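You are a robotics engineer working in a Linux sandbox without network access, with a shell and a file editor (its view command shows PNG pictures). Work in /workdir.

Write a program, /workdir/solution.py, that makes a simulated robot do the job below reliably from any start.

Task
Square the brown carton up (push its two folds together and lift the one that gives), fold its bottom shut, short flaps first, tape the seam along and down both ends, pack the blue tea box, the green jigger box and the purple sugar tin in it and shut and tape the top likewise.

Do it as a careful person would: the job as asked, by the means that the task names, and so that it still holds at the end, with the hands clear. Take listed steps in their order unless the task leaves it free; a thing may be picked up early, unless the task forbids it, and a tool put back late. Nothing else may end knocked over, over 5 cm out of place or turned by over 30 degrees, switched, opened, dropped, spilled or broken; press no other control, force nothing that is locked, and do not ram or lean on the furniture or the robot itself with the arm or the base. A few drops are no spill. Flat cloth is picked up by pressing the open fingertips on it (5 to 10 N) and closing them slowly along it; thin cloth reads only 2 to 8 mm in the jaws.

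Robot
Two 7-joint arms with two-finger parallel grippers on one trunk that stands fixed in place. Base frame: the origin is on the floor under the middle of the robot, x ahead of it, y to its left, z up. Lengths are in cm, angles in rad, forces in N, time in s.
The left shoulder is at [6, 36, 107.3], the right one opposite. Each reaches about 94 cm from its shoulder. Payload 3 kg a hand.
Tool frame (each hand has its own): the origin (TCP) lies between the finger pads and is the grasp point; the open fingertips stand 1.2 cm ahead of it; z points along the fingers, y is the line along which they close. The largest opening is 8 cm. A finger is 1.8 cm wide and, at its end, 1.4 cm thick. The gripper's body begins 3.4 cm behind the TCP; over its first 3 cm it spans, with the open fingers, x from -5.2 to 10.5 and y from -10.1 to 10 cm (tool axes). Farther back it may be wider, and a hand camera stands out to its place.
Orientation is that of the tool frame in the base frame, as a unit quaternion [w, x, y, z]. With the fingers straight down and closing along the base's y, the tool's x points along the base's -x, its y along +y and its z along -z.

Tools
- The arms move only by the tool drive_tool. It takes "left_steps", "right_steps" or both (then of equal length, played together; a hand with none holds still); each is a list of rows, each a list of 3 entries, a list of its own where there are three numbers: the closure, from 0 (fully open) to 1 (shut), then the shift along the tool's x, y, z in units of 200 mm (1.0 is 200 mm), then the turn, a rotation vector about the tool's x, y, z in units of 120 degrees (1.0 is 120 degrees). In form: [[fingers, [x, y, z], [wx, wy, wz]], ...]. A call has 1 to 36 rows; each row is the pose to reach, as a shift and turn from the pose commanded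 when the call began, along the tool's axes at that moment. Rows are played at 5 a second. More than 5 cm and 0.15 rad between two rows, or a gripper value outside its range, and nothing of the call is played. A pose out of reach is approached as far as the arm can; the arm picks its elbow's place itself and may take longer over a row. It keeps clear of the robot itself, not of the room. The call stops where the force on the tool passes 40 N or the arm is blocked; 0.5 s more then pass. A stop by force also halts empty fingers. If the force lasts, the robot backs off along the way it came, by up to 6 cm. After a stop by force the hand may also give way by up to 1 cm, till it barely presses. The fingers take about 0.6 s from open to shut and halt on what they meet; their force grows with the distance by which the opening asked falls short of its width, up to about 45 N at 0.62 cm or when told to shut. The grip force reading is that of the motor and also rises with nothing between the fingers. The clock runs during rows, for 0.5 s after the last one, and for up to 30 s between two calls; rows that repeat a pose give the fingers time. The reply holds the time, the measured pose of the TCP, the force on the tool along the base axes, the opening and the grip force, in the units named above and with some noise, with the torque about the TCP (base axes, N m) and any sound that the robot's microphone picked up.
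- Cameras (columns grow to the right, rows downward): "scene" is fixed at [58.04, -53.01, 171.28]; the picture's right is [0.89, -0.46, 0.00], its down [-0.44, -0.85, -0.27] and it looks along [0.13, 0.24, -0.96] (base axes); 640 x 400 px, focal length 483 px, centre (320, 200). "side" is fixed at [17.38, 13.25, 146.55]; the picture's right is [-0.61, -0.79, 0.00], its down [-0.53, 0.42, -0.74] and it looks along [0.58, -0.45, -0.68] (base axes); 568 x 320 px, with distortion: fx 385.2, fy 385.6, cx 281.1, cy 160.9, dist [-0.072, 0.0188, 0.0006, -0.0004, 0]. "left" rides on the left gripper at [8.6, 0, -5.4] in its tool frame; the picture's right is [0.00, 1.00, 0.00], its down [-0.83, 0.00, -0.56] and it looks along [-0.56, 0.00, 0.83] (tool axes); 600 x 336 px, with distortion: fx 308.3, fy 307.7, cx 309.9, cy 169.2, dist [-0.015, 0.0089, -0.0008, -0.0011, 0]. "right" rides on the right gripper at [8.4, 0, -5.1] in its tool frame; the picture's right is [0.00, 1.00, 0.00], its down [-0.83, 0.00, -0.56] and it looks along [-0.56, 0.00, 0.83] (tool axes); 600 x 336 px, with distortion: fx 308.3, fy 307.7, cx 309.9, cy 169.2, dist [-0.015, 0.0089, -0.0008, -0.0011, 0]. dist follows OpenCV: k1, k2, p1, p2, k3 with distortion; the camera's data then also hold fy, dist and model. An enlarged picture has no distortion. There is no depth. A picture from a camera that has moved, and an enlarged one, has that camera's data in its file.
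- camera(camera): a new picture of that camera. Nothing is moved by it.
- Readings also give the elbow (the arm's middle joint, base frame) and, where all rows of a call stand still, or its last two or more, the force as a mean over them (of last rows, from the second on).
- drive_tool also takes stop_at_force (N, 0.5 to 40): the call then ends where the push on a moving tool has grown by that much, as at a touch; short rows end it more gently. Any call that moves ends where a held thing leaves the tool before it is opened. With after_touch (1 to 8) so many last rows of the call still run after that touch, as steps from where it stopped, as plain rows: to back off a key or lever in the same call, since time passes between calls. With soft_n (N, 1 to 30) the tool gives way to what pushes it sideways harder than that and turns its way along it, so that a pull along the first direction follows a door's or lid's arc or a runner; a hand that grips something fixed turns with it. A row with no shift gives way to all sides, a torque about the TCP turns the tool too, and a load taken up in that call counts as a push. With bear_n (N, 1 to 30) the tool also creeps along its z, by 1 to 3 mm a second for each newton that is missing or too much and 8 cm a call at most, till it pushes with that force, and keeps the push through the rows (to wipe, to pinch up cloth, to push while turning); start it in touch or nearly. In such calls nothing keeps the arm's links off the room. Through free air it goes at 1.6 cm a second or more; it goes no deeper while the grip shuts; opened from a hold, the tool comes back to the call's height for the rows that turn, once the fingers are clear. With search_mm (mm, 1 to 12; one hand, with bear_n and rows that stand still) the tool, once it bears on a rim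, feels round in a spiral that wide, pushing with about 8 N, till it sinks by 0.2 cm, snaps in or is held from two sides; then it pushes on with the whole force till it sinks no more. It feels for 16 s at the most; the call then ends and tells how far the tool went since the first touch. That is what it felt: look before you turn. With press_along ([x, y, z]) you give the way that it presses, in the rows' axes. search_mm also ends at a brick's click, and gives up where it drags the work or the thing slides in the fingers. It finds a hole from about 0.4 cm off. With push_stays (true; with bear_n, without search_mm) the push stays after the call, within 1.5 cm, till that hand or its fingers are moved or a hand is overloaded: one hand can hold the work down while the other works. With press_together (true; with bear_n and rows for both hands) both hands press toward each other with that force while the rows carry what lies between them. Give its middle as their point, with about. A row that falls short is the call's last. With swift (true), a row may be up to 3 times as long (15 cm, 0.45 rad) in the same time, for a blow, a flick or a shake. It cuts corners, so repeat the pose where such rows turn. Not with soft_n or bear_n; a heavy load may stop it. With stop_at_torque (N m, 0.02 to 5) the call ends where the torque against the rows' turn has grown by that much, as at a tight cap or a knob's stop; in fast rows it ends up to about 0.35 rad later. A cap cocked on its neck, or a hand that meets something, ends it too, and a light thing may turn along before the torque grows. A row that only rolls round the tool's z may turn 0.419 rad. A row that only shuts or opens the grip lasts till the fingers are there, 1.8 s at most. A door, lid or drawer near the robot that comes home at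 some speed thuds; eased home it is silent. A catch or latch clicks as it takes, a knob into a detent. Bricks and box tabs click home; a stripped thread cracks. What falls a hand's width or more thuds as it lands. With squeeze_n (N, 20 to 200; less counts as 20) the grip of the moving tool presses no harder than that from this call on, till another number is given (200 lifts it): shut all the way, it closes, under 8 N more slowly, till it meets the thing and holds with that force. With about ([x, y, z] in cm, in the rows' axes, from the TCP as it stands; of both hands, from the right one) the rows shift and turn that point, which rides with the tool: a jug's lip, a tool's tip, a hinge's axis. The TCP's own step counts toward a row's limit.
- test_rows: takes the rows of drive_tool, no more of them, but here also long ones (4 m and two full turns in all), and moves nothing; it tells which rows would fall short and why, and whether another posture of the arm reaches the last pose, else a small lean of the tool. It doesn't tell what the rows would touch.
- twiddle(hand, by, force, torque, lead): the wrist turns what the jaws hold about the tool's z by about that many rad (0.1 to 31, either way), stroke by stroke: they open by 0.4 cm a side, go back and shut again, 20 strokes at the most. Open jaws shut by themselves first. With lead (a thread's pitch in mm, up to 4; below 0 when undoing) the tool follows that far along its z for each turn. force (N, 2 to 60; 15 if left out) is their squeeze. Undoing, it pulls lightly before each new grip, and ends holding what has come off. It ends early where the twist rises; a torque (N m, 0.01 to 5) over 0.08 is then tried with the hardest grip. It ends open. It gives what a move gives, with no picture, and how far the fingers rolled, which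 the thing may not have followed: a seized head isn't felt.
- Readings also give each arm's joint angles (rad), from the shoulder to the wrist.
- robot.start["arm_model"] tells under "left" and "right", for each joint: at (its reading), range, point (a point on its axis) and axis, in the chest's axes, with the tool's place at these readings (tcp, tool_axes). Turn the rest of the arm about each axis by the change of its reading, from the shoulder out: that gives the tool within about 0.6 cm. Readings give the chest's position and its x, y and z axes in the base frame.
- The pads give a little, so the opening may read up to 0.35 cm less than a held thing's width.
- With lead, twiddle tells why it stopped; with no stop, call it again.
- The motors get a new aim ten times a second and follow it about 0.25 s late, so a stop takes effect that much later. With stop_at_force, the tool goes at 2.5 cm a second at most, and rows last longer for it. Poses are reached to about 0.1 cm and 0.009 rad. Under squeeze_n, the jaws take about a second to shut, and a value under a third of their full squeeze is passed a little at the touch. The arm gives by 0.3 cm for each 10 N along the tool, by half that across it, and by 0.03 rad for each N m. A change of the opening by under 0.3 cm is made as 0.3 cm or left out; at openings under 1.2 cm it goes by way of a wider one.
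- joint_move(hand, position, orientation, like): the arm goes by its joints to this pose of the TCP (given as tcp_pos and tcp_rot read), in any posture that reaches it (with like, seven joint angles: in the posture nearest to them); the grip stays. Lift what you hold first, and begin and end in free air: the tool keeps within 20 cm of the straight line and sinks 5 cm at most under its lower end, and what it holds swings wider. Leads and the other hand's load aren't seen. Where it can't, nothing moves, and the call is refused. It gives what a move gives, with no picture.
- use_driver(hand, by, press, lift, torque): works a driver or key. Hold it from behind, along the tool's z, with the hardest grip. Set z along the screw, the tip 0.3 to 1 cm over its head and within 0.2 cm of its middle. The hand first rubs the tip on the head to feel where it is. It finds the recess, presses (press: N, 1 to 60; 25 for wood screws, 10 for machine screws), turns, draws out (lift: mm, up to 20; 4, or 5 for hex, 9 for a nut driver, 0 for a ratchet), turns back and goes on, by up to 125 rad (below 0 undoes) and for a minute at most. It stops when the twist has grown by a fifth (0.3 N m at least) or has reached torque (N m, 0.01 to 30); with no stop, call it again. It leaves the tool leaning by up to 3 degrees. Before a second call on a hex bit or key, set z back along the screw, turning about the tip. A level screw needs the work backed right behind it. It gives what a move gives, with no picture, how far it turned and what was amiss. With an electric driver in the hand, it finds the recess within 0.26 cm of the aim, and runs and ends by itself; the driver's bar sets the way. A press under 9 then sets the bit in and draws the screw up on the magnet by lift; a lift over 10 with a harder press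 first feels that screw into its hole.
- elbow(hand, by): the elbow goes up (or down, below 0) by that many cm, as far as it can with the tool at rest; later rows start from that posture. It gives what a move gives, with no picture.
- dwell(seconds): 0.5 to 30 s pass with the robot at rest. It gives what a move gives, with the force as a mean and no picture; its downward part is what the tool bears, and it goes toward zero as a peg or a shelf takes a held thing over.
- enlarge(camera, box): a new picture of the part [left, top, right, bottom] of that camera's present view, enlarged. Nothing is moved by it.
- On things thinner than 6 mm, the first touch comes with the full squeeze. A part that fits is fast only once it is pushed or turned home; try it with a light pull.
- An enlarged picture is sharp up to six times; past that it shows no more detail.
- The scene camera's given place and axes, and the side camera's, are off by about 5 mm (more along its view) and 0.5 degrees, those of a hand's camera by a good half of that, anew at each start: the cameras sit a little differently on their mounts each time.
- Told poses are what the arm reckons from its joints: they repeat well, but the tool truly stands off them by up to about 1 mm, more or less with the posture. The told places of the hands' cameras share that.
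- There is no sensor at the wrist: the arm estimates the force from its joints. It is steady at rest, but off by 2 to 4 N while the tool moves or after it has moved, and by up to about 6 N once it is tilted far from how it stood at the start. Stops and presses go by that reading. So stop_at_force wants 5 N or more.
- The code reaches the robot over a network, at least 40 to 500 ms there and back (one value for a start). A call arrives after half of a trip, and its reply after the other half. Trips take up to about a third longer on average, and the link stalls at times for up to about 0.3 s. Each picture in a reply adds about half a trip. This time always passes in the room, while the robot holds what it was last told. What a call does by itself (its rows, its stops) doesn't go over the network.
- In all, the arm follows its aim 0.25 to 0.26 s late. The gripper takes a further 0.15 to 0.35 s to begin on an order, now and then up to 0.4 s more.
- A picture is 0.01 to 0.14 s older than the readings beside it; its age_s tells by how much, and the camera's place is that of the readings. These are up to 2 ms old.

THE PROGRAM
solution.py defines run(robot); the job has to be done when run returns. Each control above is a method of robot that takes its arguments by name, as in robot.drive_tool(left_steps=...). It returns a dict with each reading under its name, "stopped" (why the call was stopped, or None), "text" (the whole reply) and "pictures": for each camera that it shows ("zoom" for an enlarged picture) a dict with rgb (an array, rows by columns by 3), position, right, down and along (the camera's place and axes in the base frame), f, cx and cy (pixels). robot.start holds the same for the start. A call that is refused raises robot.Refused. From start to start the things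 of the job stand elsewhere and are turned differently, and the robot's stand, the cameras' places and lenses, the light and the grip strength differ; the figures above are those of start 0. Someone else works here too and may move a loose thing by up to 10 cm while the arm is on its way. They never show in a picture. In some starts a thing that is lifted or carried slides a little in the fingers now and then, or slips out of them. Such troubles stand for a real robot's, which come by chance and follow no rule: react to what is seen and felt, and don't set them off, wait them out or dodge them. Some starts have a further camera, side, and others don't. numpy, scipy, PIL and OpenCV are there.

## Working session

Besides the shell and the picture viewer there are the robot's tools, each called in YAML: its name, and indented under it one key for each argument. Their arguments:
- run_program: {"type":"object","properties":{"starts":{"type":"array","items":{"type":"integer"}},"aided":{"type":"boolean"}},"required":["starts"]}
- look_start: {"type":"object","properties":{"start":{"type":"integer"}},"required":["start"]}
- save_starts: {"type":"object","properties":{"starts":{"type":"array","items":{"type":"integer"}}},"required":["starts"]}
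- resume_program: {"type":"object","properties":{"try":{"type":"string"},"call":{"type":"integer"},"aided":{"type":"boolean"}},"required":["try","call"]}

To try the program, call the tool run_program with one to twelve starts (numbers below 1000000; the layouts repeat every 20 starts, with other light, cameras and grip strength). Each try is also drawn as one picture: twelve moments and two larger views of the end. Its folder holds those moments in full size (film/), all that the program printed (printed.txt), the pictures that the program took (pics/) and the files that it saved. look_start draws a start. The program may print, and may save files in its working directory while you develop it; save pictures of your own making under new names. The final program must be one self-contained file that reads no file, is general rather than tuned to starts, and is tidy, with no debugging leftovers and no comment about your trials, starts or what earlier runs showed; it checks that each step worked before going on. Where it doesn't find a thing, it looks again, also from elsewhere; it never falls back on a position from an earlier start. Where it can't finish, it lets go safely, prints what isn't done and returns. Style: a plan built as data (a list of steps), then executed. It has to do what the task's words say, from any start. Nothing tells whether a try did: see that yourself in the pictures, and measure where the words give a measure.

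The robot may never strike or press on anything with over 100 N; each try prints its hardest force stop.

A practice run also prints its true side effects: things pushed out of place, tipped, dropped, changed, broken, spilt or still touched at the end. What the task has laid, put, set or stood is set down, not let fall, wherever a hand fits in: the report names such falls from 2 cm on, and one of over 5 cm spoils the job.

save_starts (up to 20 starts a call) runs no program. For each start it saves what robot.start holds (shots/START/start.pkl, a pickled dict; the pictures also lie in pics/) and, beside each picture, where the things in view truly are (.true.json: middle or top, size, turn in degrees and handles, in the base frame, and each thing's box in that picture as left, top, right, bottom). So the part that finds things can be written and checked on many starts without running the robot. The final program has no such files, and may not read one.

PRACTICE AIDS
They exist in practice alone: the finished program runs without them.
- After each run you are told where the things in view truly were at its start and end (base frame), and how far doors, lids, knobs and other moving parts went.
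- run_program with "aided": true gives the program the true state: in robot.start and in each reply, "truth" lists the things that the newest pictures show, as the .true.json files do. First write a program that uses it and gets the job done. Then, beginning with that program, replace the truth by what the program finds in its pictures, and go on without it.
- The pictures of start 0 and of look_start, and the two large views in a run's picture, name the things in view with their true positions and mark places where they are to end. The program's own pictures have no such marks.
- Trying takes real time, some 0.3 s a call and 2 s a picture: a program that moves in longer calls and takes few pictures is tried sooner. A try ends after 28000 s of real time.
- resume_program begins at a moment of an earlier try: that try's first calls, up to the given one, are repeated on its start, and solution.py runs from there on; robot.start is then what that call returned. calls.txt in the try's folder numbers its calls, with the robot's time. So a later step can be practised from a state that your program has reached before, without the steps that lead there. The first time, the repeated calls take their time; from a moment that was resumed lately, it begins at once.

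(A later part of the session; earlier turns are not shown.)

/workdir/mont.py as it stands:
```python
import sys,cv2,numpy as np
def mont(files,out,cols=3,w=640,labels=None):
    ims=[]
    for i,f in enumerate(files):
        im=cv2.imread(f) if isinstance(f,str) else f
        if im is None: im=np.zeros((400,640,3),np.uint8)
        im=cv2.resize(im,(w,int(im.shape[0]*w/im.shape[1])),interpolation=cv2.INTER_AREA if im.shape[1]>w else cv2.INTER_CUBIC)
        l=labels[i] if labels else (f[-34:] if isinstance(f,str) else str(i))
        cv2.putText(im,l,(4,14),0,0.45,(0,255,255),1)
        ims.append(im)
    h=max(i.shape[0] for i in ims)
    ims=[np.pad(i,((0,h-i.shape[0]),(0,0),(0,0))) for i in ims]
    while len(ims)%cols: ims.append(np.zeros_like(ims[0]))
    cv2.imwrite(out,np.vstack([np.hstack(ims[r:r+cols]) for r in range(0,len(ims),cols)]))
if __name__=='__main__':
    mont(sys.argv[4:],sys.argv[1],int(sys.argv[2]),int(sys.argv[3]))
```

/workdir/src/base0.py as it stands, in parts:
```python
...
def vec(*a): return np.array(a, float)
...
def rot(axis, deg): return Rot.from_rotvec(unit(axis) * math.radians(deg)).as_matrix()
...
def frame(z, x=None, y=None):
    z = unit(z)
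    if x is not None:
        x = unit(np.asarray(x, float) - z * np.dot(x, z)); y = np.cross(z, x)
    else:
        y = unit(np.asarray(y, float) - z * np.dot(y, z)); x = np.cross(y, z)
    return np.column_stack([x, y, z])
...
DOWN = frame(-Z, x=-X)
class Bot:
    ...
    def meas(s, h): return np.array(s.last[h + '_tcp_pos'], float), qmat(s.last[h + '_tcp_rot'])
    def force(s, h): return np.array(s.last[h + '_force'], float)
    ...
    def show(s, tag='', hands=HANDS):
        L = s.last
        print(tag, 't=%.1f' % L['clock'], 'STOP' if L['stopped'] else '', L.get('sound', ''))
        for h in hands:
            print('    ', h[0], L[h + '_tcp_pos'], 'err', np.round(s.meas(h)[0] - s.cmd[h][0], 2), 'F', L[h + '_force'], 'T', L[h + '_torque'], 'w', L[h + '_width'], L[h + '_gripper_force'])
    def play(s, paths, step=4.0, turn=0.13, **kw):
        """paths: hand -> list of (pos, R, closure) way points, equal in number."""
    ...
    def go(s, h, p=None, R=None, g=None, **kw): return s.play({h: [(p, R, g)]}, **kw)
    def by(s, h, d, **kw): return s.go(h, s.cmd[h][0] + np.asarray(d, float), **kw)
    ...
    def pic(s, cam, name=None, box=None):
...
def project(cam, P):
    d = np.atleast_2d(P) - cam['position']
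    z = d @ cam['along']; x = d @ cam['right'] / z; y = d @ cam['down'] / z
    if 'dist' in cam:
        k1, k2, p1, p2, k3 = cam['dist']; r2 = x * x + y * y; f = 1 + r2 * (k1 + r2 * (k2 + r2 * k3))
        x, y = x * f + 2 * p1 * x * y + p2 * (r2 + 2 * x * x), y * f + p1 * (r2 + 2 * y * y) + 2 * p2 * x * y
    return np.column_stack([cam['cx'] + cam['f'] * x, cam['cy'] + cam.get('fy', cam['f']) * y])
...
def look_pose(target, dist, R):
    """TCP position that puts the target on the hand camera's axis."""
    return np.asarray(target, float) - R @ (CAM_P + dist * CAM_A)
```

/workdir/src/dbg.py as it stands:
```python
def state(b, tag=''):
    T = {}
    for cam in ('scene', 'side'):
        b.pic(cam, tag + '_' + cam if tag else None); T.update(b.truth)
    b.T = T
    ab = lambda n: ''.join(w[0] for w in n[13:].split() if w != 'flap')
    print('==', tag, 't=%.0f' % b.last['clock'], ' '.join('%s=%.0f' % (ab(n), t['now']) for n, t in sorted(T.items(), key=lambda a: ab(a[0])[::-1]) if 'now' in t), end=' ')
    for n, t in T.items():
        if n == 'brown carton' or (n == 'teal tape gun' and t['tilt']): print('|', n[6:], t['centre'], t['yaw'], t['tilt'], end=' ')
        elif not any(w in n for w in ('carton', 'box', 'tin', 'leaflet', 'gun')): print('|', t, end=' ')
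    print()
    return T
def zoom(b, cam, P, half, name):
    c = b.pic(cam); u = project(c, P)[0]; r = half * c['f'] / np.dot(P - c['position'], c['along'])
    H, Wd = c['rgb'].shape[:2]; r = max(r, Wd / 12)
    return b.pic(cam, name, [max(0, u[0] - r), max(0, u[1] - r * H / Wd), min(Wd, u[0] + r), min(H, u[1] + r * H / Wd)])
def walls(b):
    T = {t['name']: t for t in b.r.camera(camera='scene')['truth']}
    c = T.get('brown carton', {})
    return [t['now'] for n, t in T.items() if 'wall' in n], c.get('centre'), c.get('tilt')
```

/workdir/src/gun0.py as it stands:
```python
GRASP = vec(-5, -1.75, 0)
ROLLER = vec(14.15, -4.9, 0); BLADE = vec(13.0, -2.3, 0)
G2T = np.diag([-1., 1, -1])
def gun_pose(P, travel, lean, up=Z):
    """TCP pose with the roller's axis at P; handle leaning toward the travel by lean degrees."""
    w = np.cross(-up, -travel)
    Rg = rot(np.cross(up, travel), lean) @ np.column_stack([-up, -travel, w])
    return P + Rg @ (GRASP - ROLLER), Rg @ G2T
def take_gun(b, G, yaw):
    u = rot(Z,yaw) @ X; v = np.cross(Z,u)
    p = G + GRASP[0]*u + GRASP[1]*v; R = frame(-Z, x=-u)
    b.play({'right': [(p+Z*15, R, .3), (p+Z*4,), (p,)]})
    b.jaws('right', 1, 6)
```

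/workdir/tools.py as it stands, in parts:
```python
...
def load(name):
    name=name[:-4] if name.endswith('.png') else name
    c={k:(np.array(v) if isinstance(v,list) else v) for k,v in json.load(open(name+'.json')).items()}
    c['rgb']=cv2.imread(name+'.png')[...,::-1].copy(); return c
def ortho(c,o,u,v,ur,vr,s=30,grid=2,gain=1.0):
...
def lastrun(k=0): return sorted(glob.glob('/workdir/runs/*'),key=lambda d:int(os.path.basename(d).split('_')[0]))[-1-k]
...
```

```bash
cd /workdir; python3 - <<'EOF'
import cv2,numpy as np
a=cv2.imread('runs/018_start7/a_side.png')[110:260,160:380]; b=cv2.imread('runs/018_start7/a_scene.png')[170:370,180:420]
a=cv2.resize(a,None,fx=4,fy=4,interpolation=cv2.INTER_CUBIC); b=cv2.resize(b,None,fx=3,fy=3,interpolation=cv2.INTER_CUBIC)
cv2.imwrite('v/a.png',np.clip(np.hstack([a,b])*1.4,0,255).astype('uint8'))
EOF
cat runs/018_start7/calls.txt | tr '\n' ';'
```

```text
1 4.4 s drive_tool;2 5.8 s drive_tool;3 7.9 s drive_tool;4 8.9 s drive_tool;5 9.8 s drive_tool;6 10.1 s camera;7 13.0 s drive_tool;8 13.3 s camera;9 15.9 s drive_tool;10 16.2 s camera;11 19.1 s drive_tool;12 19.3 s camera;13 22.3 s drive_tool;14 22.5 s camera;15 24.7 s drive_tool;16 24.9 s camera;17 26.0 s drive_tool;18 26.3 s camera;19 26.7 s camera;20 27.1 s camera;21 28.6 s drive_tool;22 28.8 s camera;23 29.9 s drive_tool;24 30.2 s camera;25 32.5 s drive_tool;26 32.8 s camera;27 33.1 s camera;28 33.5 s camera;
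```

View /workdir/v/a.png

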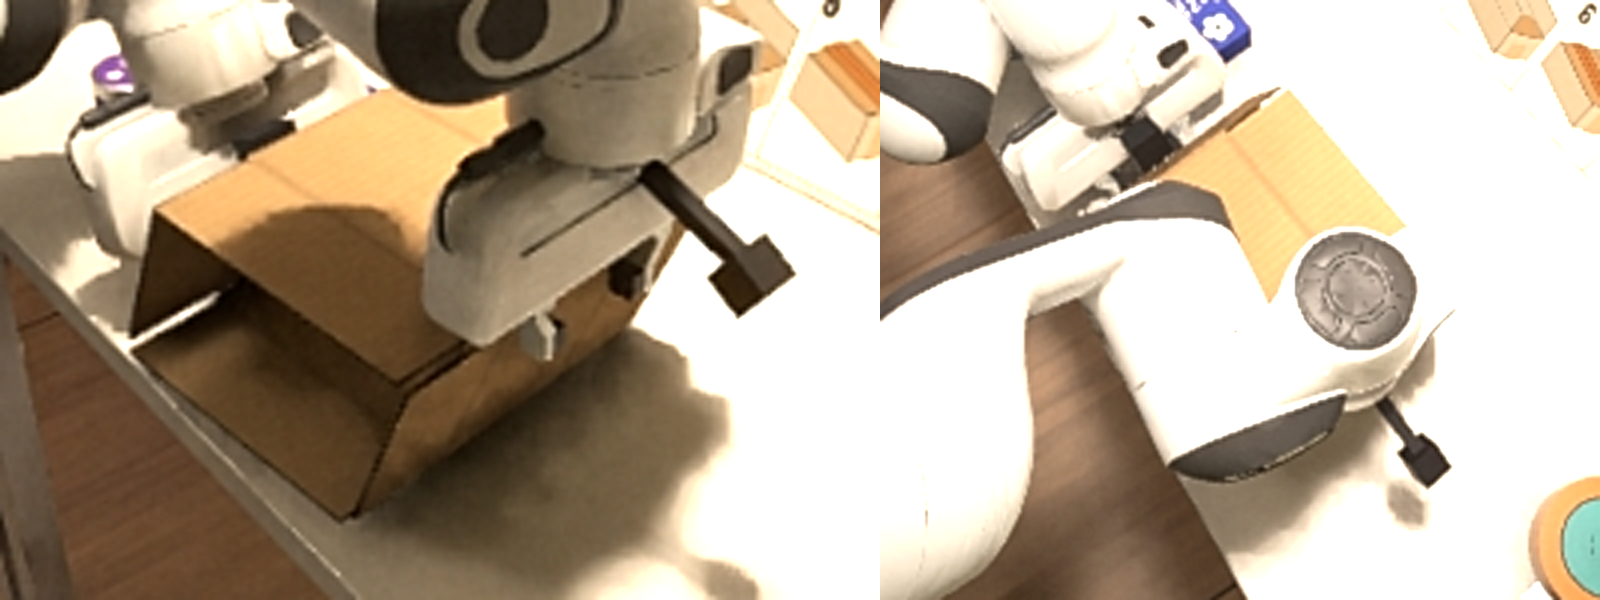

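```bash
cd /workdir; cat > src/e10.py <<'EOF'
def run(robot):
    b = Bot(robot)
    P = vec(58,-14,100)
    # left camera looks along -Y, level
    R = frame(rot(X,0) @ (-Y), x=Z) @ rot(Y, 34.2)
    b.play({'left': [(look_pose(P+Z*3, 28, R), R, 0)], 'right': [(P, DOWN, .35)]})
    b.show()
    for k,(yaw) in enumerate((0, 90)):
        Rr = rot(Z, yaw) @ DOWN
        b.go('right', P, Rr)
        c = b.pic('left', 'h%d' % k); u = project(c, P+Z*2)[0]
        b.pic('left', 'hz%d' % k, [u[0]-100, u[1]-56, u[0]+100, u[1]+56])
        print(b.meas('right'))
EOF
cat src/base0.py src/kin0.py src/dbg.py src/gun0.py src/e10.py > solution.py
```

```text
(no output)
```

run_program:
  starts: [0]

```text
start 0: the program ran to its end; ended at 10 s after 7 calls; force stops 0; side effects: none; picture: runs/019_start0/film.png
truly, at the start (base frame, cm): brown carton middle [75.2, -37.3, 74.2], turned -153.0 degrees; blue tea box middle [61.9, -17.6, 76.1], turned 49.0 degrees; brown carton inside top [73.2, -33.3, 80.8], turned -153.0 degrees; green jigger box middle [68.7, 5.0, 76.1], turned -145.0 degrees; purple sugar tin middle [86.6, -13.1, 76.0], turned 132.0 degrees; brown carton right bottom flap middle [57.3, -37.4, 74.4], turned to -0.0 degrees (shut 90.0, open 0.0); brown carton right wall middle [60.9, -44.5, 74.4], turned to 2.0 degrees (shut 90.0, open 0.0); brown carton back bottom flap middle [59.8, -35.7, 75.0], turned to 0.0 degrees (shut 90.0, open 0.0); brown carton back wall middle [63.6, -43.2, 75.0], turned to 178.0 degrees (shut 90.0, open 0.0); brown carton right top flap middle [64.5, -51.7, 74.4], turned to -0.0 degrees (shut 90.0, open 0.0); brown carton back top flap middle [67.4, -50.7, 75.0], turned to 0.0 degrees (shut 90.0,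 open 0.0); brown carton front bottom flap middle [71.4, -29.8, 74.2], turned to 0.0 degrees (shut 90.0, open 0.0); brown carton left bottom flap middle [74.3, -28.8, 74.8], turned to 0.0 degrees (shut 90.0, open 0.0); brown carton left wall middle [77.9, -35.9, 74.8], turned to 2.0 degrees (shut 90.0, open 0.0); brown carton front top flap middle [79.0, -44.8, 74.2], turned to 0.0 degrees (shut 90.0, open 0.0)
truly, at the end (base frame, cm): blue tea box middle [61.9, -17.6, 76.1], turned 49.0 degrees; brown carton inside top [73.2, -33.3, 80.8], turned -153.0 degrees; green jigger box middle [68.7, 5.0, 76.1], turned -145.0 degrees; purple sugar tin middle [86.6, -13.1, 76.0], turned 132.0 degrees; brown carton front bottom flap middle [71.4, -29.8, 74.2], turned to 0.0 degrees (shut 90.0, open 0.0); brown carton back bottom flap middle [59.8, -35.7, 75.0], turned to 0.0 degrees (shut 90.0, open 0.0); brown carton left bottom flap middle [74.3, -28.8, 74.8], turned to 0.0 degrees (shut 90.0, open 0.0); brown carton right bottom flap middle [57.3, -37.4, 74.4], turned to -0.0 degrees (shut 90.0, open 0.0); brown carton back wall middle [63.6, -43.2, 75.0], turned to 178.0 degrees (shut 90.0, open 0.0); brown carton left wall middle [77.9, -35.9, 74.8], turned to 2.0 degrees (shut 90.0, open 0.0)
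truly, parts that move: brown carton right bottom flap turns from 90 (shut) to 0 (open) degrees: -0 at the start, -0 to -0 on the way, -0 at the end; brown carton right wall turns from 90 (shut) to 0 (open) degrees: 2 at the start, 2 to 2 on the way, 2 at the end; brown carton back bottom flap turns from 90 (shut) to 0 (open) degrees: 0 at the start, 0 to 0 on the way, 0 at the end; brown carton back wall turns from 90 (shut) to 0 (open) degrees: 178 at the start, 178 to 178 on the way, 178 at the end; brown carton right top flap turns from 90 (shut) to 0 (open) degrees: -0 at the start, -0 to -0 on the way, -0 at the end; brown carton back top flap turns from 90 (shut) to 0 (open) degrees: 0 at the start, 0 to 0 on the way, 0 at the end; brown carton front bottom flap turns from 90 (shut) to 0 (open) degrees: 0 at the start, 0 to 0 on the way, 0 at the end; brown carton left bottom flap turns from 90 (shut) to 0 (open) degrees: 0 at the start, 0 to 0 on the way, 0 at the end
 t=4.4  
     l [58.03, 4.83, 98.97] err [ 0.03 -0.01  0.01] F [-2.8, -1.1, 2.1] T [-0.21, 0.01, 0.08] w 8.0 0.1
     r [57.97, -13.99, 100.02] err [-0.03  0.01  0.02] F [-1.2, 0.0, 1.2] T [0.11, -0.07, -0.07] w 5.2 0.0
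(array([ 58.02, -13.97, 100.01]), array([[-1.,  0.,  0.],
       [ 0.,  1.,  0.],
       [ 0.,  0., -1.]]))
(array([ 58.02, -13.99, 100.03]), array([[ 1.00030109e-06, -9.99999000e-01, -1.41442574e-03],
       [-9.99999000e-01,  1.00030109e-06, -1.41442574e-03],
       [ 1.41442574e-03,  1.41442574e-03, -9.99997999e-01]]))
```

```bash
cd /workdir; python3 - <<'EOF'
from tools import *
d=lastrun(); P=vec(58.02,-13.98,100.02)
a=ortho(load(d+'/hz0'),P+Y*2.6,X,Z,(-6,6),(-2,8),60,1,1.3)
b=ortho(load(d+'/hz1'),P+Y*.9,X,Z,(-7,7),(-2,8),60,1,1.3)
cv2.imwrite('v/a.png',np.hstack([a,b]))
EOF
```

```text
(no output)
```

View /workdir/v/a.png

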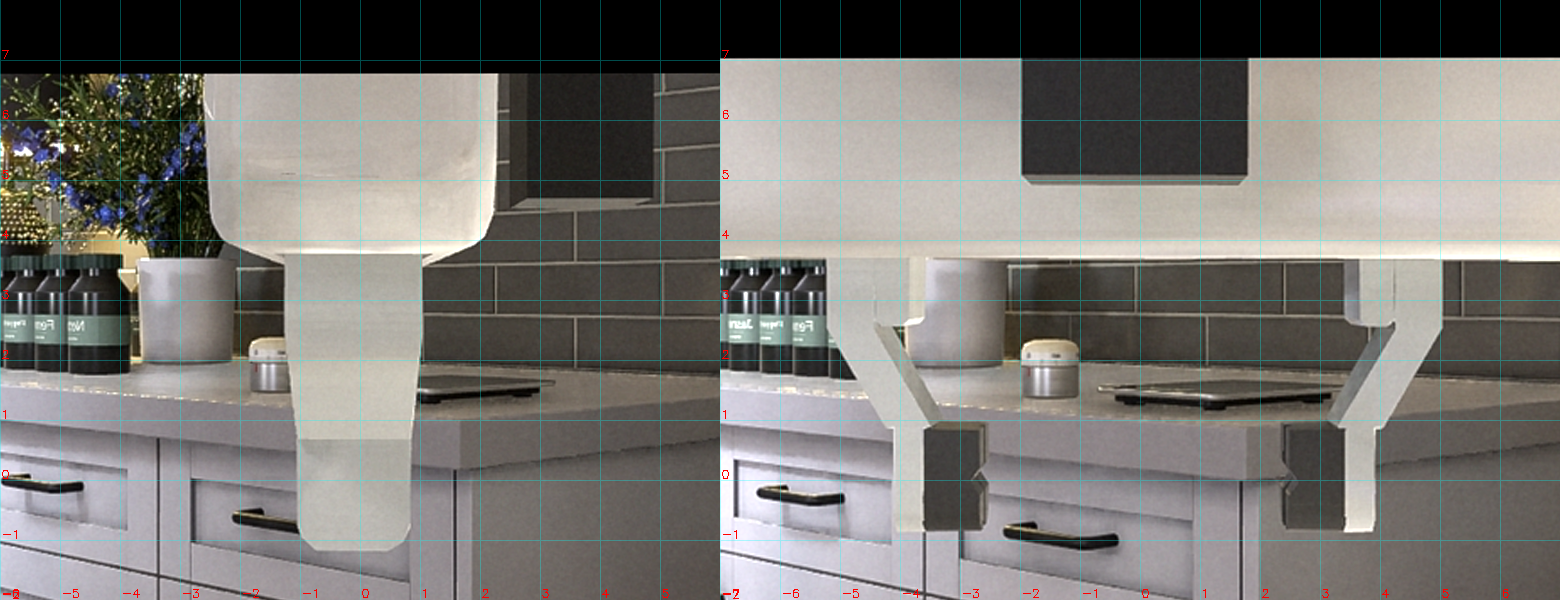

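```bash
cd /workdir; cat > src/e9.py <<'EOF'
def run(robot):
    b = Bot(robot)
    c = vec(65.2,-26.4,74.0); ex = rot(Z,-83) @ X; ey = np.cross(Z, ex)
    def W(x,y,z): return c + x*ex + y*ey + z*Z
    loc = lambda p: [round(float(a),2) for a in ((p-c)@ex, (p-c)@ey, p[2]-74)]
    def rep(tag):
        w = walls(b); print(tag, loc(b.meas('left')[0]), loc(b.meas('right')[0]), b.force('left'), b.force('right'), w[0][:1], w[1:]); return w
    RL = frame(-Z, x=-ex); RR = frame(-Z, y=-ex)
    TIP = .95
    def L(x, z, tilt=0):
        R = rot(ey,-tilt) @ RL; return W(x,0,z) - R @ vec(-.9,0,TIP), R
    def Rt(x, z, tilt=7):
        R = rot(ey,tilt) @ RR; return W(x,0,z) - R @ vec(0,-4,TIP), R
    F = lambda: (b.force('right') - b.force('left')) @ ex / 2
    b.play({'left': [L(-10.2,15)+(.35,), L(-10.2,1)], 'right': [Rt(23.2,15)+(0,), Rt(23.2,1.2)]})
    b.go('left', *L(-10.2,.4), step=.3)
    for z in (.25, .1, -.05, -.2):
        b.go('left', *L(-10.2,z)); print(z, loc(b.meas('left')[0]), b.force('left'))
    b.play({'left': [L(-10.2,.15)], 'right': [Rt(23.2,.45)]}, step=.3)
    P = 1.0
    for k in range(3):
        b.play({'left': [L(-9.5+P,.15)], 'right': [Rt(22.5-P,.45)]}, step=.3)
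        if k < 2: P += (33 - F()) * .04
    rep('push %.2f' % P)
    def pose(a):
        pre = np.interp(a,[6,15,30,45],[P,.9,.35,.1]); tilt = np.interp(a,[25,60],[0,22]); r = math.radians(a)
        out = .33*math.sin(r)
        return L(-9.5-out*.8+pre, .15+1.6*math.sin(math.radians(tilt)), tilt), Rt(9.5+13*math.cos(r)+out-pre, .45+13*(math.sin(r)-math.sin(math.radians(2)))-np.interp(a,[20,60],[0,.6]), np.interp(a,[20,60],[7,12]))
    def sweep(A):
        P = [pose(a) for a in A]; b.play({'left':[p[0] for p in P], 'right':[p[1] for p in P]}); rep('a%d'%A[-1])
    sweep(np.arange(3,13,1)); sweep(range(14,31,2)); sweep(range(32,52,2)); sweep(range(52,72,2))
    b.by('right', -Z*2, step=.2, stop_at_force=8); rep('capture')
    b.by('right', -Z*.45); rep('press'); state(b,'a')
    p0 = b.cmd['right'][0]; a0 = math.radians(70)
    def arc(a):
        a = math.radians(a); return (p0 + (13*(math.cos(a)-math.cos(a0)))*ex + 13*(math.sin(a)-math.sin(a0))*Z,)
    b.by('left', -ex*10+Z*3); rep('left off')
    b.play({'right':[arc(a) for a in range(72,91,2)]}); rep('90')
    b.play({'right':[arc(a) for a in range(92,107,2)]}); rep('106')
    b.play({'right':[arc(a) for a in range(108,121,2)]}); rep('120'); state(b,'b')
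    b.play({'right':[arc(a) for a in range(118,91,-2)]}); rep('92')
    b.by('right', Z*3, step=.5); rep('off'); state(b,'c')
EOF
cat src/base0.py src/kin0.py src/dbg.py src/gun0.py src/e9.py > solution.py
```

```text
(no output)
```

run_program:
  starts: [7]
  aided: true

```text
start 7: the program ran to its end; ended at 48 s after 41 calls; force stops 2, the hardest at 44 N; side effects: none; picture: runs/020_start7/film.png
truly, at the start (base frame, cm): brown carton middle [65.2, -26.4, 74.2], turned -83.0 degrees; blue tea box middle [75.6, -5.8, 76.1], turned 95.0 degrees; brown carton inside top [60.8, -27.0, 80.8], turned -83.0 degrees; green jigger box middle [76.8, 15.2, 76.1], turned 19.0 degrees; purple sugar tin middle [66.3, 5.7, 76.0], turned 93.0 degrees; brown carton left bottom flap middle [56.9, -24.5, 74.8], turned to 0.0 degrees (shut 90.0, open 0.0); brown carton front bottom flap middle [56.9, -27.5, 74.2], turned to 0.0 degrees (shut 90.0, open 0.0); brown carton back bottom flap middle [58.6, -40.4, 75.0], turned to 0.0 degrees (shut 90.0, open 0.0); brown carton left wall middle [64.8, -23.4, 74.8], turned to 2.0 degrees (shut 90.0, open 0.0); brown carton right bottom flap middle [59.4, -43.3, 74.4], turned to -0.0 degrees (shut 90.0, open 0.0); brown carton back wall middle [66.9, -39.3, 75.0], turned to 178.0 degrees (shut 90.0, open 0.0); brown carton right wall middle [67.3, -42.3, 74.4], turned to 2.0 degrees (shut 90.0, open 0.0); brown carton left top flap middle [72.8, -22.4, 74.8], turned to 0.0 degrees (shut 90.0, open 0.0); brown carton front top flap middle [73.5, -25.3, 74.2], turned to 0.0 degrees (shut 90.0, open 0.0); brown carton back top flap middle [75.2, -38.2, 75.0], turned to 0.0 degrees (shut 90.0, open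 0.0)
truly, at the end (base frame, cm): brown carton middle [64.7, -22.0, 74.2], turned -83.0 degrees; blue tea box middle [75.6, -5.8, 76.1], turned 95.0 degrees; brown carton inside top [60.2, -22.5, 80.8], turned -83.0 degrees; green jigger box middle [76.8, 15.2, 76.1], turned 19.0 degrees; purple sugar tin middle [66.3, 5.7, 76.0], turned 93.0 degrees; brown carton back wall middle [66.0, -33.4, 80.6], turned to 152.4 degrees (shut 90.0, open 0.0); brown carton left wall middle [64.2, -18.2, 77.5], turned to 27.6 degrees (shut 90.0, open 0.0); brown carton back top flap middle [74.3, -32.5, 80.6], turned to 0.0 degrees (shut 90.0, open 0.0); brown carton back bottom flap middle [57.6, -34.4, 80.6], turned to 0.0 degrees (shut 90.0, open 0.0); brown carton right wall middle [66.4, -37.3, 77.2], turned to 27.6 degrees (shut 90.0, open 0.0); brown carton left top flap middle [72.2, -17.3, 77.5], turned to 0.0 degrees (shut 90.0, open 0.0); brown carton left bottom flap middle [56.3, -19.1, 77.5], turned to 0.0 degrees (shut 90.0, open 0.0); brown carton right top flap middle [74.4, -36.3, 77.2], turned to -0.0 degrees (shut 90.0, open 0.0); brown carton right bottom flap middle [58.5, -38.2, 77.2], turned to -0.0 degrees (shut 90.0, open 0.0); brown carton front top flap middle [73.0, -21.0, 74.2], turned to 0.2 degrees (shut 90.0, open 0.0); brown carton front bottom flap middle [56.3, -23.0, 74.2], turned to 0.1 degrees (shut 90.0, open 0.0)
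truly, parts that move: brown carton left bottom flap turns from 90 (shut) to 0 (open) degrees: 0 at the start, 0 to 0 on the way, 0 at the end; brown carton front bottom flap turns from 90 (shut) to 0 (open) degrees: 0 at the start, 0 to 0.1 on the way, 0.1 at the end; brown carton back bottom flap turns from 90 (shut) to 0 (open) degrees: 0 at the start, 0 to 0 on the way, 0 at the end; brown carton left wall turns from 90 (shut) to 0 (open) degrees: 2 at the start, 2 to 66.7 on the way, 27.6 at the end; brown carton right bottom flap turns from 90 (shut) to 0 (open) degrees: -0 at the start, -0 to -0 on the way, -0 at the end; brown carton back wall turns from 90 (shut) to 0 (open) degrees: 178 at the start, 113.3 to 178 on the way, 152.4 at the end; brown carton right wall turns from 90 (shut) to 0 (open) degrees: 2 at the start, 2 to 66.7 on the way, 27.6 at the end; brown carton left top flap turns from 90 (shut) to 0 (open) degrees: 0 at the start, 0 to 0 on the way, 0 at the end
0.25 [-11.12, 0.02, 1.25] [-0.8  2.1  0.3]
0.1 [-11.12, 0.03, 1.24] [-1.8  3.1  3.1]
-0.05 [-11.12, 0.04, 1.24] [-3.   4.1  5.5]
-0.2 [-11.12, 0.04, 1.24] [-4.4  5.4  8.8]
  stopped: stopped in row 1 (left hand): the force on the tool passed its limit at 40 N (the readings are from after the 
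push 1.49 [-10.1, 0.46, 1.25] [18.8, -0.15, 2.08] [-2.   4.3  2.3] [ 1.3 -3.9 -2.4] [2.0] ([65.5, -26.6, 74.2], 0)
  stopped: stopped in row 3 (left hand): the force on the tool passed its limit at 44 N (the readings are from after the 
a12 [-10.0, 0.66, 1.25] [18.85, -0.06, 2.36] [-1.3  4.3  2.3] [ 0.9 -2.6 -2.6] [2.0] ([65.5, -26.7, 74.2], 0)
a30 [-10.72, 0.33, 1.29] [17.62, -0.01, 8.23] [-2.  17.4  6.8] [  4.6 -19.9  -0.2] [2.1] ([65.3, -25.9, 75.9], 10)
a50 [-10.96, 0.23, 1.44] [14.59, 0.01, 11.44] [-1.   8.2  4.1] [ 0.6 -7.8  0.7] [133.9] ([65.3, -26.1, 74.4], 1)
a70 [-11.08, 0.21, 1.49] [10.91, 0.02, 14.03] [-2.   8.2  4.3] [-0.2 -9.1  8.9] [113.3] ([65.3, -26.1, 74.5], 2)
  stopped: stopped in row 4 (right hand): the force on the tool changed by as much as was asked; the commanded pose now l
capture [-11.12, 0.23, 1.49] [11.15, 0.03, 13.91] [-1.6  3.2  0.2] [ 1.5 -2.4 -2.1] [114.7] ([65.3, -26.0, 74.5], 2)
press [-11.13, 0.22, 1.49] [11.26, 0.1, 13.81] [-1.   3.4 -0.8] [ 1.3 -4.3  3.4] [115.7] ([65.3, -26.0, 74.5], 2)
== a t=29 bb=0 fb=0 lb=0 rb=-0 bt=0 ft=0 lt=0 rt=-0 bw=116 lw=64 rw=64 | carton [65.3, -26.0, 74.5] -82.0 2 
left off [-21.0, 0.2, 4.47] [11.09, 0.13, 13.47] [-1.3  0.7 -0.4] [-0.1  0.5 -2.7] [152.4] ([64.7, -22.0, 74.2], 0)
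90 [-21.07, 0.15, 4.49] [6.67, 0.12, 14.25] [-1.2  0.3 -0.3] [ 1.3 -1.2 -3.1] [152.4] ([64.7, -22.0, 74.2], 0)
106 [-21.08, 0.16, 4.49] [3.07, 0.12, 13.76] [-1.   0.4 -0.4] [ 1.7 -1.  -0.3] [152.4] ([64.7, -22.0, 74.2], 0)
120 [-21.08, 0.16, 4.49] [0.11, 0.09, 12.56] [-1.2  0.5 -0.4] [ 0.9 -0.4 -2.3] [152.4] ([64.7, -22.0, 74.2], 0)
== b t=40 bb=0 fb=0 lb=0 rb=-0 bt=0 ft=0 lt=0 rt=-0 bw=152 lw=28 rw=28 | carton [64.7, -22.0, 74.2] -83.0 0 
92 [-21.08, 0.16, 4.49] [6.25, 0.09, 14.26] [-1.2  0.3 -0.3] [ 0.6 -0.4 -2.7] [152.4] ([64.7, -22.0, 74.2], 0)
off [-21.08, 0.16, 4.48] [6.26, 0.11, 17.25] [-1.   0.4 -0.3] [ 1.3  1.3 -5. ] [152.4] ([64.7, -22.0, 74.2], 0)
== c t=47 bb=0 fb=0 lb=0 rb=-0 bt=0 ft=0 lt=0 rt=-0 bw=152 lw=28 rw=28 | carton [64.7, -22.0, 74.2] -83.0 0
```

```bash
cd /workdir
cat > src/e11.py <<'EOF'
def run(robot):
    b = Bot(robot)
    c = vec(65.2,-26.4,74.0); ex = rot(Z,-83) @ X; ey = np.cross(Z, ex)
    def W(x,y,z): return c + x*ex + y*ey + z*Z
    loc = lambda p: [round(float(a),2) for a in ((p-c)@ex, p[2]-74)]
    def rep(tag):
        w = walls(b); print(tag, loc(b.meas('left')[0]), loc(b.meas('right')[0]), b.force('left'), b.force('right'), [round(min(a,180-a),1) for a in w[0][:1]], w[0][:1], w[1:]); return w
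    def finger(s, x, z, tilt=0, gap=0, up=.3):
        R = rot(ey, s*tilt) @ frame(-Z, x=s*ex); return W(x,0,z) - R @ vec(-.9-gap,0,1.24-up), R
    F = lambda: (b.force('right') - b.force('left')) @ ex / 2
    def pose(th, roll, pre, tl, tr, lift=0):
        t, r = math.radians(th), math.radians(roll); gap = .35*min(1, th/50)
        A = (9.5 - 19*math.cos(r), .35+19*math.sin(r)); C = (9.5+13*math.cos(t-r), .35+13*math.sin(t-r))
        return finger(-1, A[0]+pre, A[1]+lift, tl, gap, np.interp(th,[15,50],[.27,.8])), finger(1, C[0]-pre, C[1]+lift, tr, gap, np.interp(th,[15,50],[.65,.8]))
    def sweep(P, tag='', **kw):
        b.play({'left':[p[0] for p in P], 'right':[p[1] for p in P]}, **kw)
        if tag: rep(tag)
    b.grip = {'left': .35, 'right': .35}
    sweep([pose(2,0,-.7,0,0,15), pose(2,0,-.7,0,0,1)]); sweep([pose(2,0,-.7,0,0)], step=.3)
    P = 1.2
    for k in range(3):
        sweep([pose(2,0,P,0,0)], step=.3)
        if k < 2: P += (33 - F()) * .04
    rep('push %.2f' % P)
    def level(th): t = math.radians(th); return math.degrees(math.atan2(13*math.sin(t), 19+13*math.cos(t)))
    def nom(th): return pose(th, level(th)*np.interp(th,[12,50],[0,1]), np.interp(th,[6,15,30,45],[P,.9,.3,0]), np.interp(th,[30,110],[0,30]), np.interp(th,[30,110],[0,12]))
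    sweep([nom(a) for a in range(3,13)], '12'); sweep([nom(a) for a in range(14,31,2)], '30')
    for a0 in (30, 60, 90, 105): 
        a1 = a0 + (30 if a0 < 90 else 15); sweep([nom(a) for a in range(a0+3,a1+1,3)], str(a1))
    state(b,'a')
    sweep([nom(a) for a in range(117,104,-3)], '105')
    sweep([pose(105-15*k, level(105)+(6-level(105))*k, 0, 30+5*k, 12) for k in np.linspace(.1,1,10)], 'down')
    b.play({'left': [(b.cmd['left'][0]-ex*4,)], 'right': [(b.cmd['right'][0]+ex*1,), ]}, step=.4); rep('off')
    b.play({'left': [(b.cmd['left'][0]-ex*4+Z*20,)], 'right': [(b.cmd['right'][0]+ex*4+Z*10,), ]}); state(b,'b')
EOF
cat src/base0.py src/kin0.py src/dbg.py src/gun0.py src/e11.py > solution.py
```

```text
(no output)
```

run_program:
  starts: [7]
  aided: true

```text
start 7: the program ran to its end; ended at 40 s after 29 calls; force stops 0; side effects: none; picture: runs/021_start7/film.png
truly, at the start (base frame, cm): brown carton middle [65.2, -26.4, 74.2], turned -83.0 degrees; blue tea box middle [75.6, -5.8, 76.1], turned 95.0 degrees; brown carton inside top [60.8, -27.0, 80.8], turned -83.0 degrees; green jigger box middle [76.8, 15.2, 76.1], turned 19.0 degrees; purple sugar tin middle [66.3, 5.7, 76.0], turned 93.0 degrees; brown carton left bottom flap middle [56.9, -24.5, 74.8], turned to 0.0 degrees (shut 90.0, open 0.0); brown carton front bottom flap middle [56.9, -27.5, 74.2], turned to 0.0 degrees (shut 90.0, open 0.0); brown carton back bottom flap middle [58.6, -40.4, 75.0], turned to 0.0 degrees (shut 90.0, open 0.0); brown carton left wall middle [64.8, -23.4, 74.8], turned to 2.0 degrees (shut 90.0, open 0.0); brown carton right bottom flap middle [59.4, -43.3, 74.4], turned to -0.0 degrees (shut 90.0, open 0.0); brown carton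 back wall middle [66.9, -39.3, 75.0], turned to 178.0 degrees (shut 90.0, open 0.0); brown carton right wall middle [67.3, -42.3, 74.4], turned to 2.0 degrees (shut 90.0, open 0.0); brown carton left top flap middle [72.8, -22.4, 74.8], turned to 0.0 degrees (shut 90.0, open 0.0); brown carton front top flap middle [73.5, -25.3, 74.2], turned to 0.0 degrees (shut 90.0, open 0.0); brown carton back top flap middle [75.2, -38.2, 75.0], turned to 0.0 degrees (shut 90.0, open 0.0)
truly, at the end (base frame, cm): brown carton middle [65.2, -25.7, 74.2], turned -83.0 degrees; blue tea box middle [75.6, -5.8, 76.1], turned 95.0 degrees; brown carton inside top [60.7, -26.2, 80.9], turned -83.0 degrees; green jigger box middle [76.8, 15.2, 76.1], turned 19.0 degrees; purple sugar tin middle [66.3, 5.7, 76.0], turned 93.0 degrees; brown carton back wall middle [65.8, -30.7, 86.5], turned to 112.8 degrees (shut 90.0, open 0.0); brown carton right wall middle [66.6, -37.8, 80.3], turned to 67.2 degrees (shut 90.0, open 0.0); brown carton back bottom flap middle [57.4, -31.7, 86.5], turned to 0.0 degrees (shut 90.0, open 0.0); brown carton back top flap middle [74.1, -29.7, 86.5], turned to 0.0 degrees (shut 90.0, open 0.0); brown carton left wall middle [64.3, -18.6, 80.4], turned to 67.2 degrees (shut 90.0, open 0.0); brown carton right bottom flap middle [58.7, -38.7, 80.3], turned to -0.0 degrees (shut 90.0, open 0.0); brown carton right top flap middle [74.6, -36.8, 80.3], turned to -0.0 degrees (shut 90.0, open 0.0); brown carton left top flap middle [72.2, -17.6, 80.4], turned to 0.0 degrees (shut 90.0, open 0.0); brown carton left bottom flap middle [56.4, -19.5, 80.4], turned to 0.0 degrees (shut 90.0, open 0.0); brown carton front top flap middle [73.5, -24.7, 74.2],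 turned to -0.0 degrees (shut 90.0, open 0.0); brown carton front bottom flap middle [56.8, -26.7, 74.2], turned to 0.0 degrees (shut 90.0, open 0.0)
truly, parts that move: brown carton left bottom flap turns from 90 (shut) to 0 (open) degrees: 0 at the start, 0 to 0 on the way, 0 at the end; brown carton front bottom flap turns from 90 (shut) to 0 (open) degrees: 0 at the start, 0 to 0 on the way, 0 at the end; brown carton back bottom flap turns from 90 (shut) to 0 (open) degrees: 0 at the start, 0 to 0 on the way, 0 at the end; brown carton left wall turns from 90 (shut) to 0 (open) degrees: 2 at the start, 2 to 120 on the way, 67.2 at the end; brown carton right bottom flap turns from 90 (shut) to 0 (open) degrees: -0 at the start, -0 to -0 on the way, -0 at the end; brown carton back wall turns from 90 (shut) to 0 (open) degrees: 178 at the start, 60 to 178 on the way, 112.8 at the end; brown carton right wall turns from 90 (shut) to 0 (open) degrees: 2 at the start, 2 to 120 on the way, 67.2 at the end; brown carton left top flap turns from 90 (shut) to 0 (open) degrees: 0 at the start, 0 to 0 on the way, 0 at the end
push 1.53 [-10.03, 1.35] [23.53, 1.62] [-6.6 32.6  7. ] [  6.  -30.9  -1.1] [3.0] [3.0] ([65.6, -26.6, 74.2], 0)
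12 [-10.13, 1.35] [23.14, 3.9] [-2.2 22.4  3.3] [  2.9 -21.7  -1.6] [14.1] [14.1] ([65.6, -26.5, 74.2], 0)
30 [-10.52, 2.8] [22.49, 6.21] [ 0.   8.  -0.5] [ 1.6 -6.1 -1.2] [20.8] [20.8] ([65.3, -26.3, 75.5], 1)
60 [-9.32, 8.13] [21.38, 8.36] [-1.6  5.  -1.1] [ 2.5 -6.3 -2.9] [54.6] [54.6] ([65.4, -27.0, 77.8], 20)
90 [-7.61, 11.12] [18.21, 11.42] [-1.   3.  -1.3] [ 2.5 -5.2 -1.5] [88.4] [88.4] ([65.5, -28.0, 79.2], 32)
105 [-6.67, 12.09] [16.08, 12.42] [-2.1  3.2 -1.6] [-0.6 -2.4 -3.1] [75.6] [104.4] ([65.6, -28.6, 79.8], 36)
120 [-5.98, 12.84] [13.54, 13.24] [-1.6  3.  -1. ] [ 2.2 -3.  -3.7] [60.0] [120.0] ([65.6, -29.1, 80.2], 40)
== a t=27 bb=0 fb=0 lb=0 rb=-0 bt=0 ft=0 lt=0 rt=-0 bw=60 lw=120 rw=120 | carton [65.6, -29.1, 80.2] -83.0 40 
105 [-6.64, 12.05] [16.04, 12.36] [-1.2  1.8 -0.9] [ 1.3 -1.8 -3.2] [75.4] [104.6] ([65.5, -28.6, 79.8], 36)
down [-10.7, 1.99] [12.1, 13.47] [-2.   0.8 -0.9] [-0.6 -1.1 -2.7] [88.9] [88.9] ([65.2, -26.7, 74.8], 3)
off [-14.71, 2.02] [13.17, 13.45] [-0.4  0.5 -1.1] [ 1.6  0.2 -1.9] [76.4] [76.4] ([65.2, -25.7, 74.2], 0)
== b t=39 bb=0 fb=0 lb=0 rb=-0 bt=0 ft=-0 lt=0 rt=-0 bw=113 lw=67 rw=67 | carton [65.2, -25.7, 74.2] -83.0 0
```

```bash
cd /workdir
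python3 - <<'EOF'
s=open('/workdir/src/e11.py').read()
i=s.index("    def nom(th)")
s=s[:i]+'''    def roll(th): return level(th)*np.interp(th,[12,50],[0,1]) + np.interp(th,[100,148],[0,15])
    def nom(th): return pose(th, roll(th), np.interp(th,[6,15,30,45],[P,.9,.3,0]), np.interp(th,[30,110,148],[0,28,39]), np.interp(th,[30,110],[0,10]))
    sweep([nom(a) for a in range(3,13)], '12'); sweep([nom(a) for a in range(14,31,2)], '30')
    sweep([nom(a) for a in range(33,121,3)], '120'); sweep([nom(a) for a in range(123,136,3)], '135'); sweep([nom(a) for a in range(138,149,2)], '148')
    state(b,'a')
    sweep([nom(a) for a in range(144,119,-4)], '120')
    sweep([pose(120-24*k, roll(120)+(6-roll(120))*k, 0, 31+9*min(1,2*k)-5*max(0,2*k-1), 10) for k in np.linspace(.1,1,10)], 'down')
    b.play({'left': [(b.cmd['left'][0]-ex*4,)], 'right': [(b.cmd['right'][0]+ex*2,), ]}, step=.4); rep('off')
    b.play({'left': [(b.cmd['left'][0]-ex*4+Z*20,)], 'right': [(b.cmd['right'][0]+ex*4+Z*10,), ]}); state(b,'b')
'''
open('/workdir/src/e11.py','w').write(s)
EOF
cat src/base0.py src/kin0.py src/dbg.py src/gun0.py src/e11.py > solution.py
```

```text
(no output)
```

run_program:
  starts: [7]
  aided: true

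```text
start 7: the program ran to its end; ended at 41 s after 27 calls; force stops 1, the hardest at 40 N; side effects: none; picture: runs/022_start7/film.png
truly, at the start (base frame, cm): brown carton middle [65.2, -26.4, 74.2], turned -83.0 degrees; blue tea box middle [75.6, -5.8, 76.1], turned 95.0 degrees; brown carton inside top [60.8, -27.0, 80.8], turned -83.0 degrees; green jigger box middle [76.8, 15.2, 76.1], turned 19.0 degrees; purple sugar tin middle [66.3, 5.7, 76.0], turned 93.0 degrees; brown carton left bottom flap middle [56.9, -24.5, 74.8], turned to 0.0 degrees (shut 90.0, open 0.0); brown carton front bottom flap middle [56.9, -27.5, 74.2], turned to 0.0 degrees (shut 90.0, open 0.0); brown carton back bottom flap middle [58.6, -40.4, 75.0], turned to 0.0 degrees (shut 90.0, open 0.0); brown carton left wall middle [64.8, -23.4, 74.8], turned to 2.0 degrees (shut 90.0, open 0.0); brown carton right bottom flap middle [59.4, -43.3, 74.4], turned to -0.0 degrees (shut 90.0, open 0.0); brown carton back wall middle [66.9, -39.3, 75.0], turned to 178.0 degrees (shut 90.0, open 0.0); brown carton right wall middle [67.3, -42.3, 74.4], turned to 2.0 degrees (shut 90.0, open 0.0); brown carton left top flap middle [72.8, -22.4, 74.8], turned to 0.0 degrees (shut 90.0, open 0.0); brown carton front top flap middle [73.5, -25.3, 74.2], turned to 0.0 degrees (shut 90.0, open 0.0); brown carton back top flap middle [75.2, -38.2, 75.0], turned to 0.0 degrees (shut 90.0, open 0.0)
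truly, at the end (base frame, cm): brown carton middle [65.4, -28.1, 74.2], turned -83.0 degrees; blue tea box middle [75.6, -5.8, 76.1], turned 95.0 degrees; brown carton inside top [61.0, -28.6, 80.8], turned -83.0 degrees; green jigger box middle [76.8, 15.2, 76.1], turned 19.0 degrees; purple sugar tin middle [66.3, 5.7, 76.0], turned 93.0 degrees; brown carton right wall middle [66.6, -37.8, 80.9], turned to 89.2 degrees (shut 90.0, open 0.0); brown carton back wall middle [65.5, -28.2, 87.5], turned to 90.8 degrees (shut 90.0, open 0.0); brown carton left wall middle [64.3, -18.5, 80.9], turned to 89.2 degrees (shut 90.0, open 0.0); brown carton right bottom flap middle [58.7, -38.7, 80.8], turned to -0.0 degrees (shut 90.0, open 0.0); brown carton right top flap middle [74.6, -36.8, 80.8], turned to -0.0 degrees (shut 90.0, open 0.0); brown carton back bottom flap middle [57.1, -29.2, 87.5], turned to 0.0 degrees (shut 90.0, open 0.0); brown carton back top flap middle [73.8, -27.2, 87.5], turned to 0.0 degrees (shut 90.0, open 0.0); brown carton left top flap middle [72.2, -17.6, 80.9], turned to 0.0 degrees (shut 90.0, open 0.0); brown carton left bottom flap middle [56.3, -19.5, 80.9], turned to 0.0 degrees (shut 90.0, open 0.0); brown carton front bottom flap middle [57.1, -29.1, 74.2], turned to 0.0 degrees (shut 90.0, open 0.0); brown carton front top flap middle [73.8, -27.1, 74.2], turned to 0.0 degrees (shut 90.0, open 0.0)
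truly, parts that move: brown carton left bottom flap turns from 90 (shut) to 0 (open) degrees: 0 at the start, 0 to 0 on the way, 0 at the end; brown carton front bottom flap turns from 90 (shut) to 0 (open) degrees: 0 at the start, 0 to 0 on the way, 0 at the end; brown carton back bottom flap turns from 90 (shut) to 0 (open) degrees: 0 at the start, 0 to 0 on the way, 0 at the end; brown carton left wall turns from 90 (shut) to 0 (open) degrees: 2 at the start, 2 to 135 on the way, 89.2 at the end; brown carton right bottom flap turns from 90 (shut) to 0 (open) degrees: -0 at the start, -0 to -0 on the way, -0 at the end; brown carton back wall turns from 90 (shut) to 0 (open) degrees: 178 at the start, 45 to 178 on the way, 90.8 at the end; brown carton right wall turns from 90 (shut) to 0 (open) degrees: 2 at the start, 2 to 135 on the way, 89.2 at the end; brown carton left top flap turns from 90 (shut) to 0 (open) degrees: 0 at the start, 0 to 0 on the way, 0 at the end
push 1.53 [-10.03, 1.35] [23.53, 1.62] [-6.6 32.6  7. ] [  6.  -30.9  -1.1] [3.0] [3.0] ([65.6, -26.6, 74.2], 0)
12 [-10.13, 1.35] [23.14, 3.9] [-2.2 22.4  3.3] [  2.9 -21.7  -1.6] [14.1] [14.1] ([65.6, -26.5, 74.2], 0)
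30 [-10.52, 2.8] [22.49, 6.21] [ 0.   8.  -0.5] [ 1.6 -6.1 -1.2] [20.8] [20.8] ([65.3, -26.3, 75.5], 1)
120 [-4.52, 14.26] [14.79, 12.9] [-1.6  2.8 -0.7] [ 0.6 -2.9 -2.8] [59.5] [120.5] ([65.8, -29.8, 80.9], 45)
135 [-3.09, 15.55] [12.96, 13.4] [-3.1  7.1  0.9] [ 1.8 -4.7 -3.1] [45.0] [135.0] ([65.9, -30.5, 81.6], 52)
  stopped: stopped in row 6 (left hand): the force on the tool passed its limit at 40 N (the readings are from after the 
148 [-3.74, 15.93] [12.23, 13.48] [-4.2  3.5 -0.8] [ 3.6 -3.4 -3.5] [45.0] [135.0] ([66.0, -29.5, 81.8], 54)
== a t=28 bb=0 fb=0 lb=0 rb=-0 bt=0 ft=0 lt=0 rt=-0 bw=45 lw=135 rw=135 | carton [66.0, -29.5, 81.8] -84.0 54 
120 [-4.55, 14.29] [14.79, 12.88] [-1.7  1.1 -0.9] [ 1.3  0.  -2.5] [59.4] [120.6] ([65.7, -29.9, 80.9], 45)
down [-10.67, 1.96] [10.78, 13.59] [-1.3  1.7 -1.3] [ 2.6 -2.4 -2.9] [77.6] [102.4] ([65.4, -28.1, 74.8], 4)
off [-14.69, 2.02] [12.73, 13.5] [-1.1  0.2 -1. ] [ 1.4  0.4 -1.5] [89.3] [89.3] ([65.4, -28.1, 74.2], 0)
== b t=40 bb=0 fb=0 lb=0 rb=-0 bt=0 ft=0 lt=0 rt=-0 bw=91 lw=89 rw=89 | carton [65.4, -28.1, 74.2] -83.0 0
```

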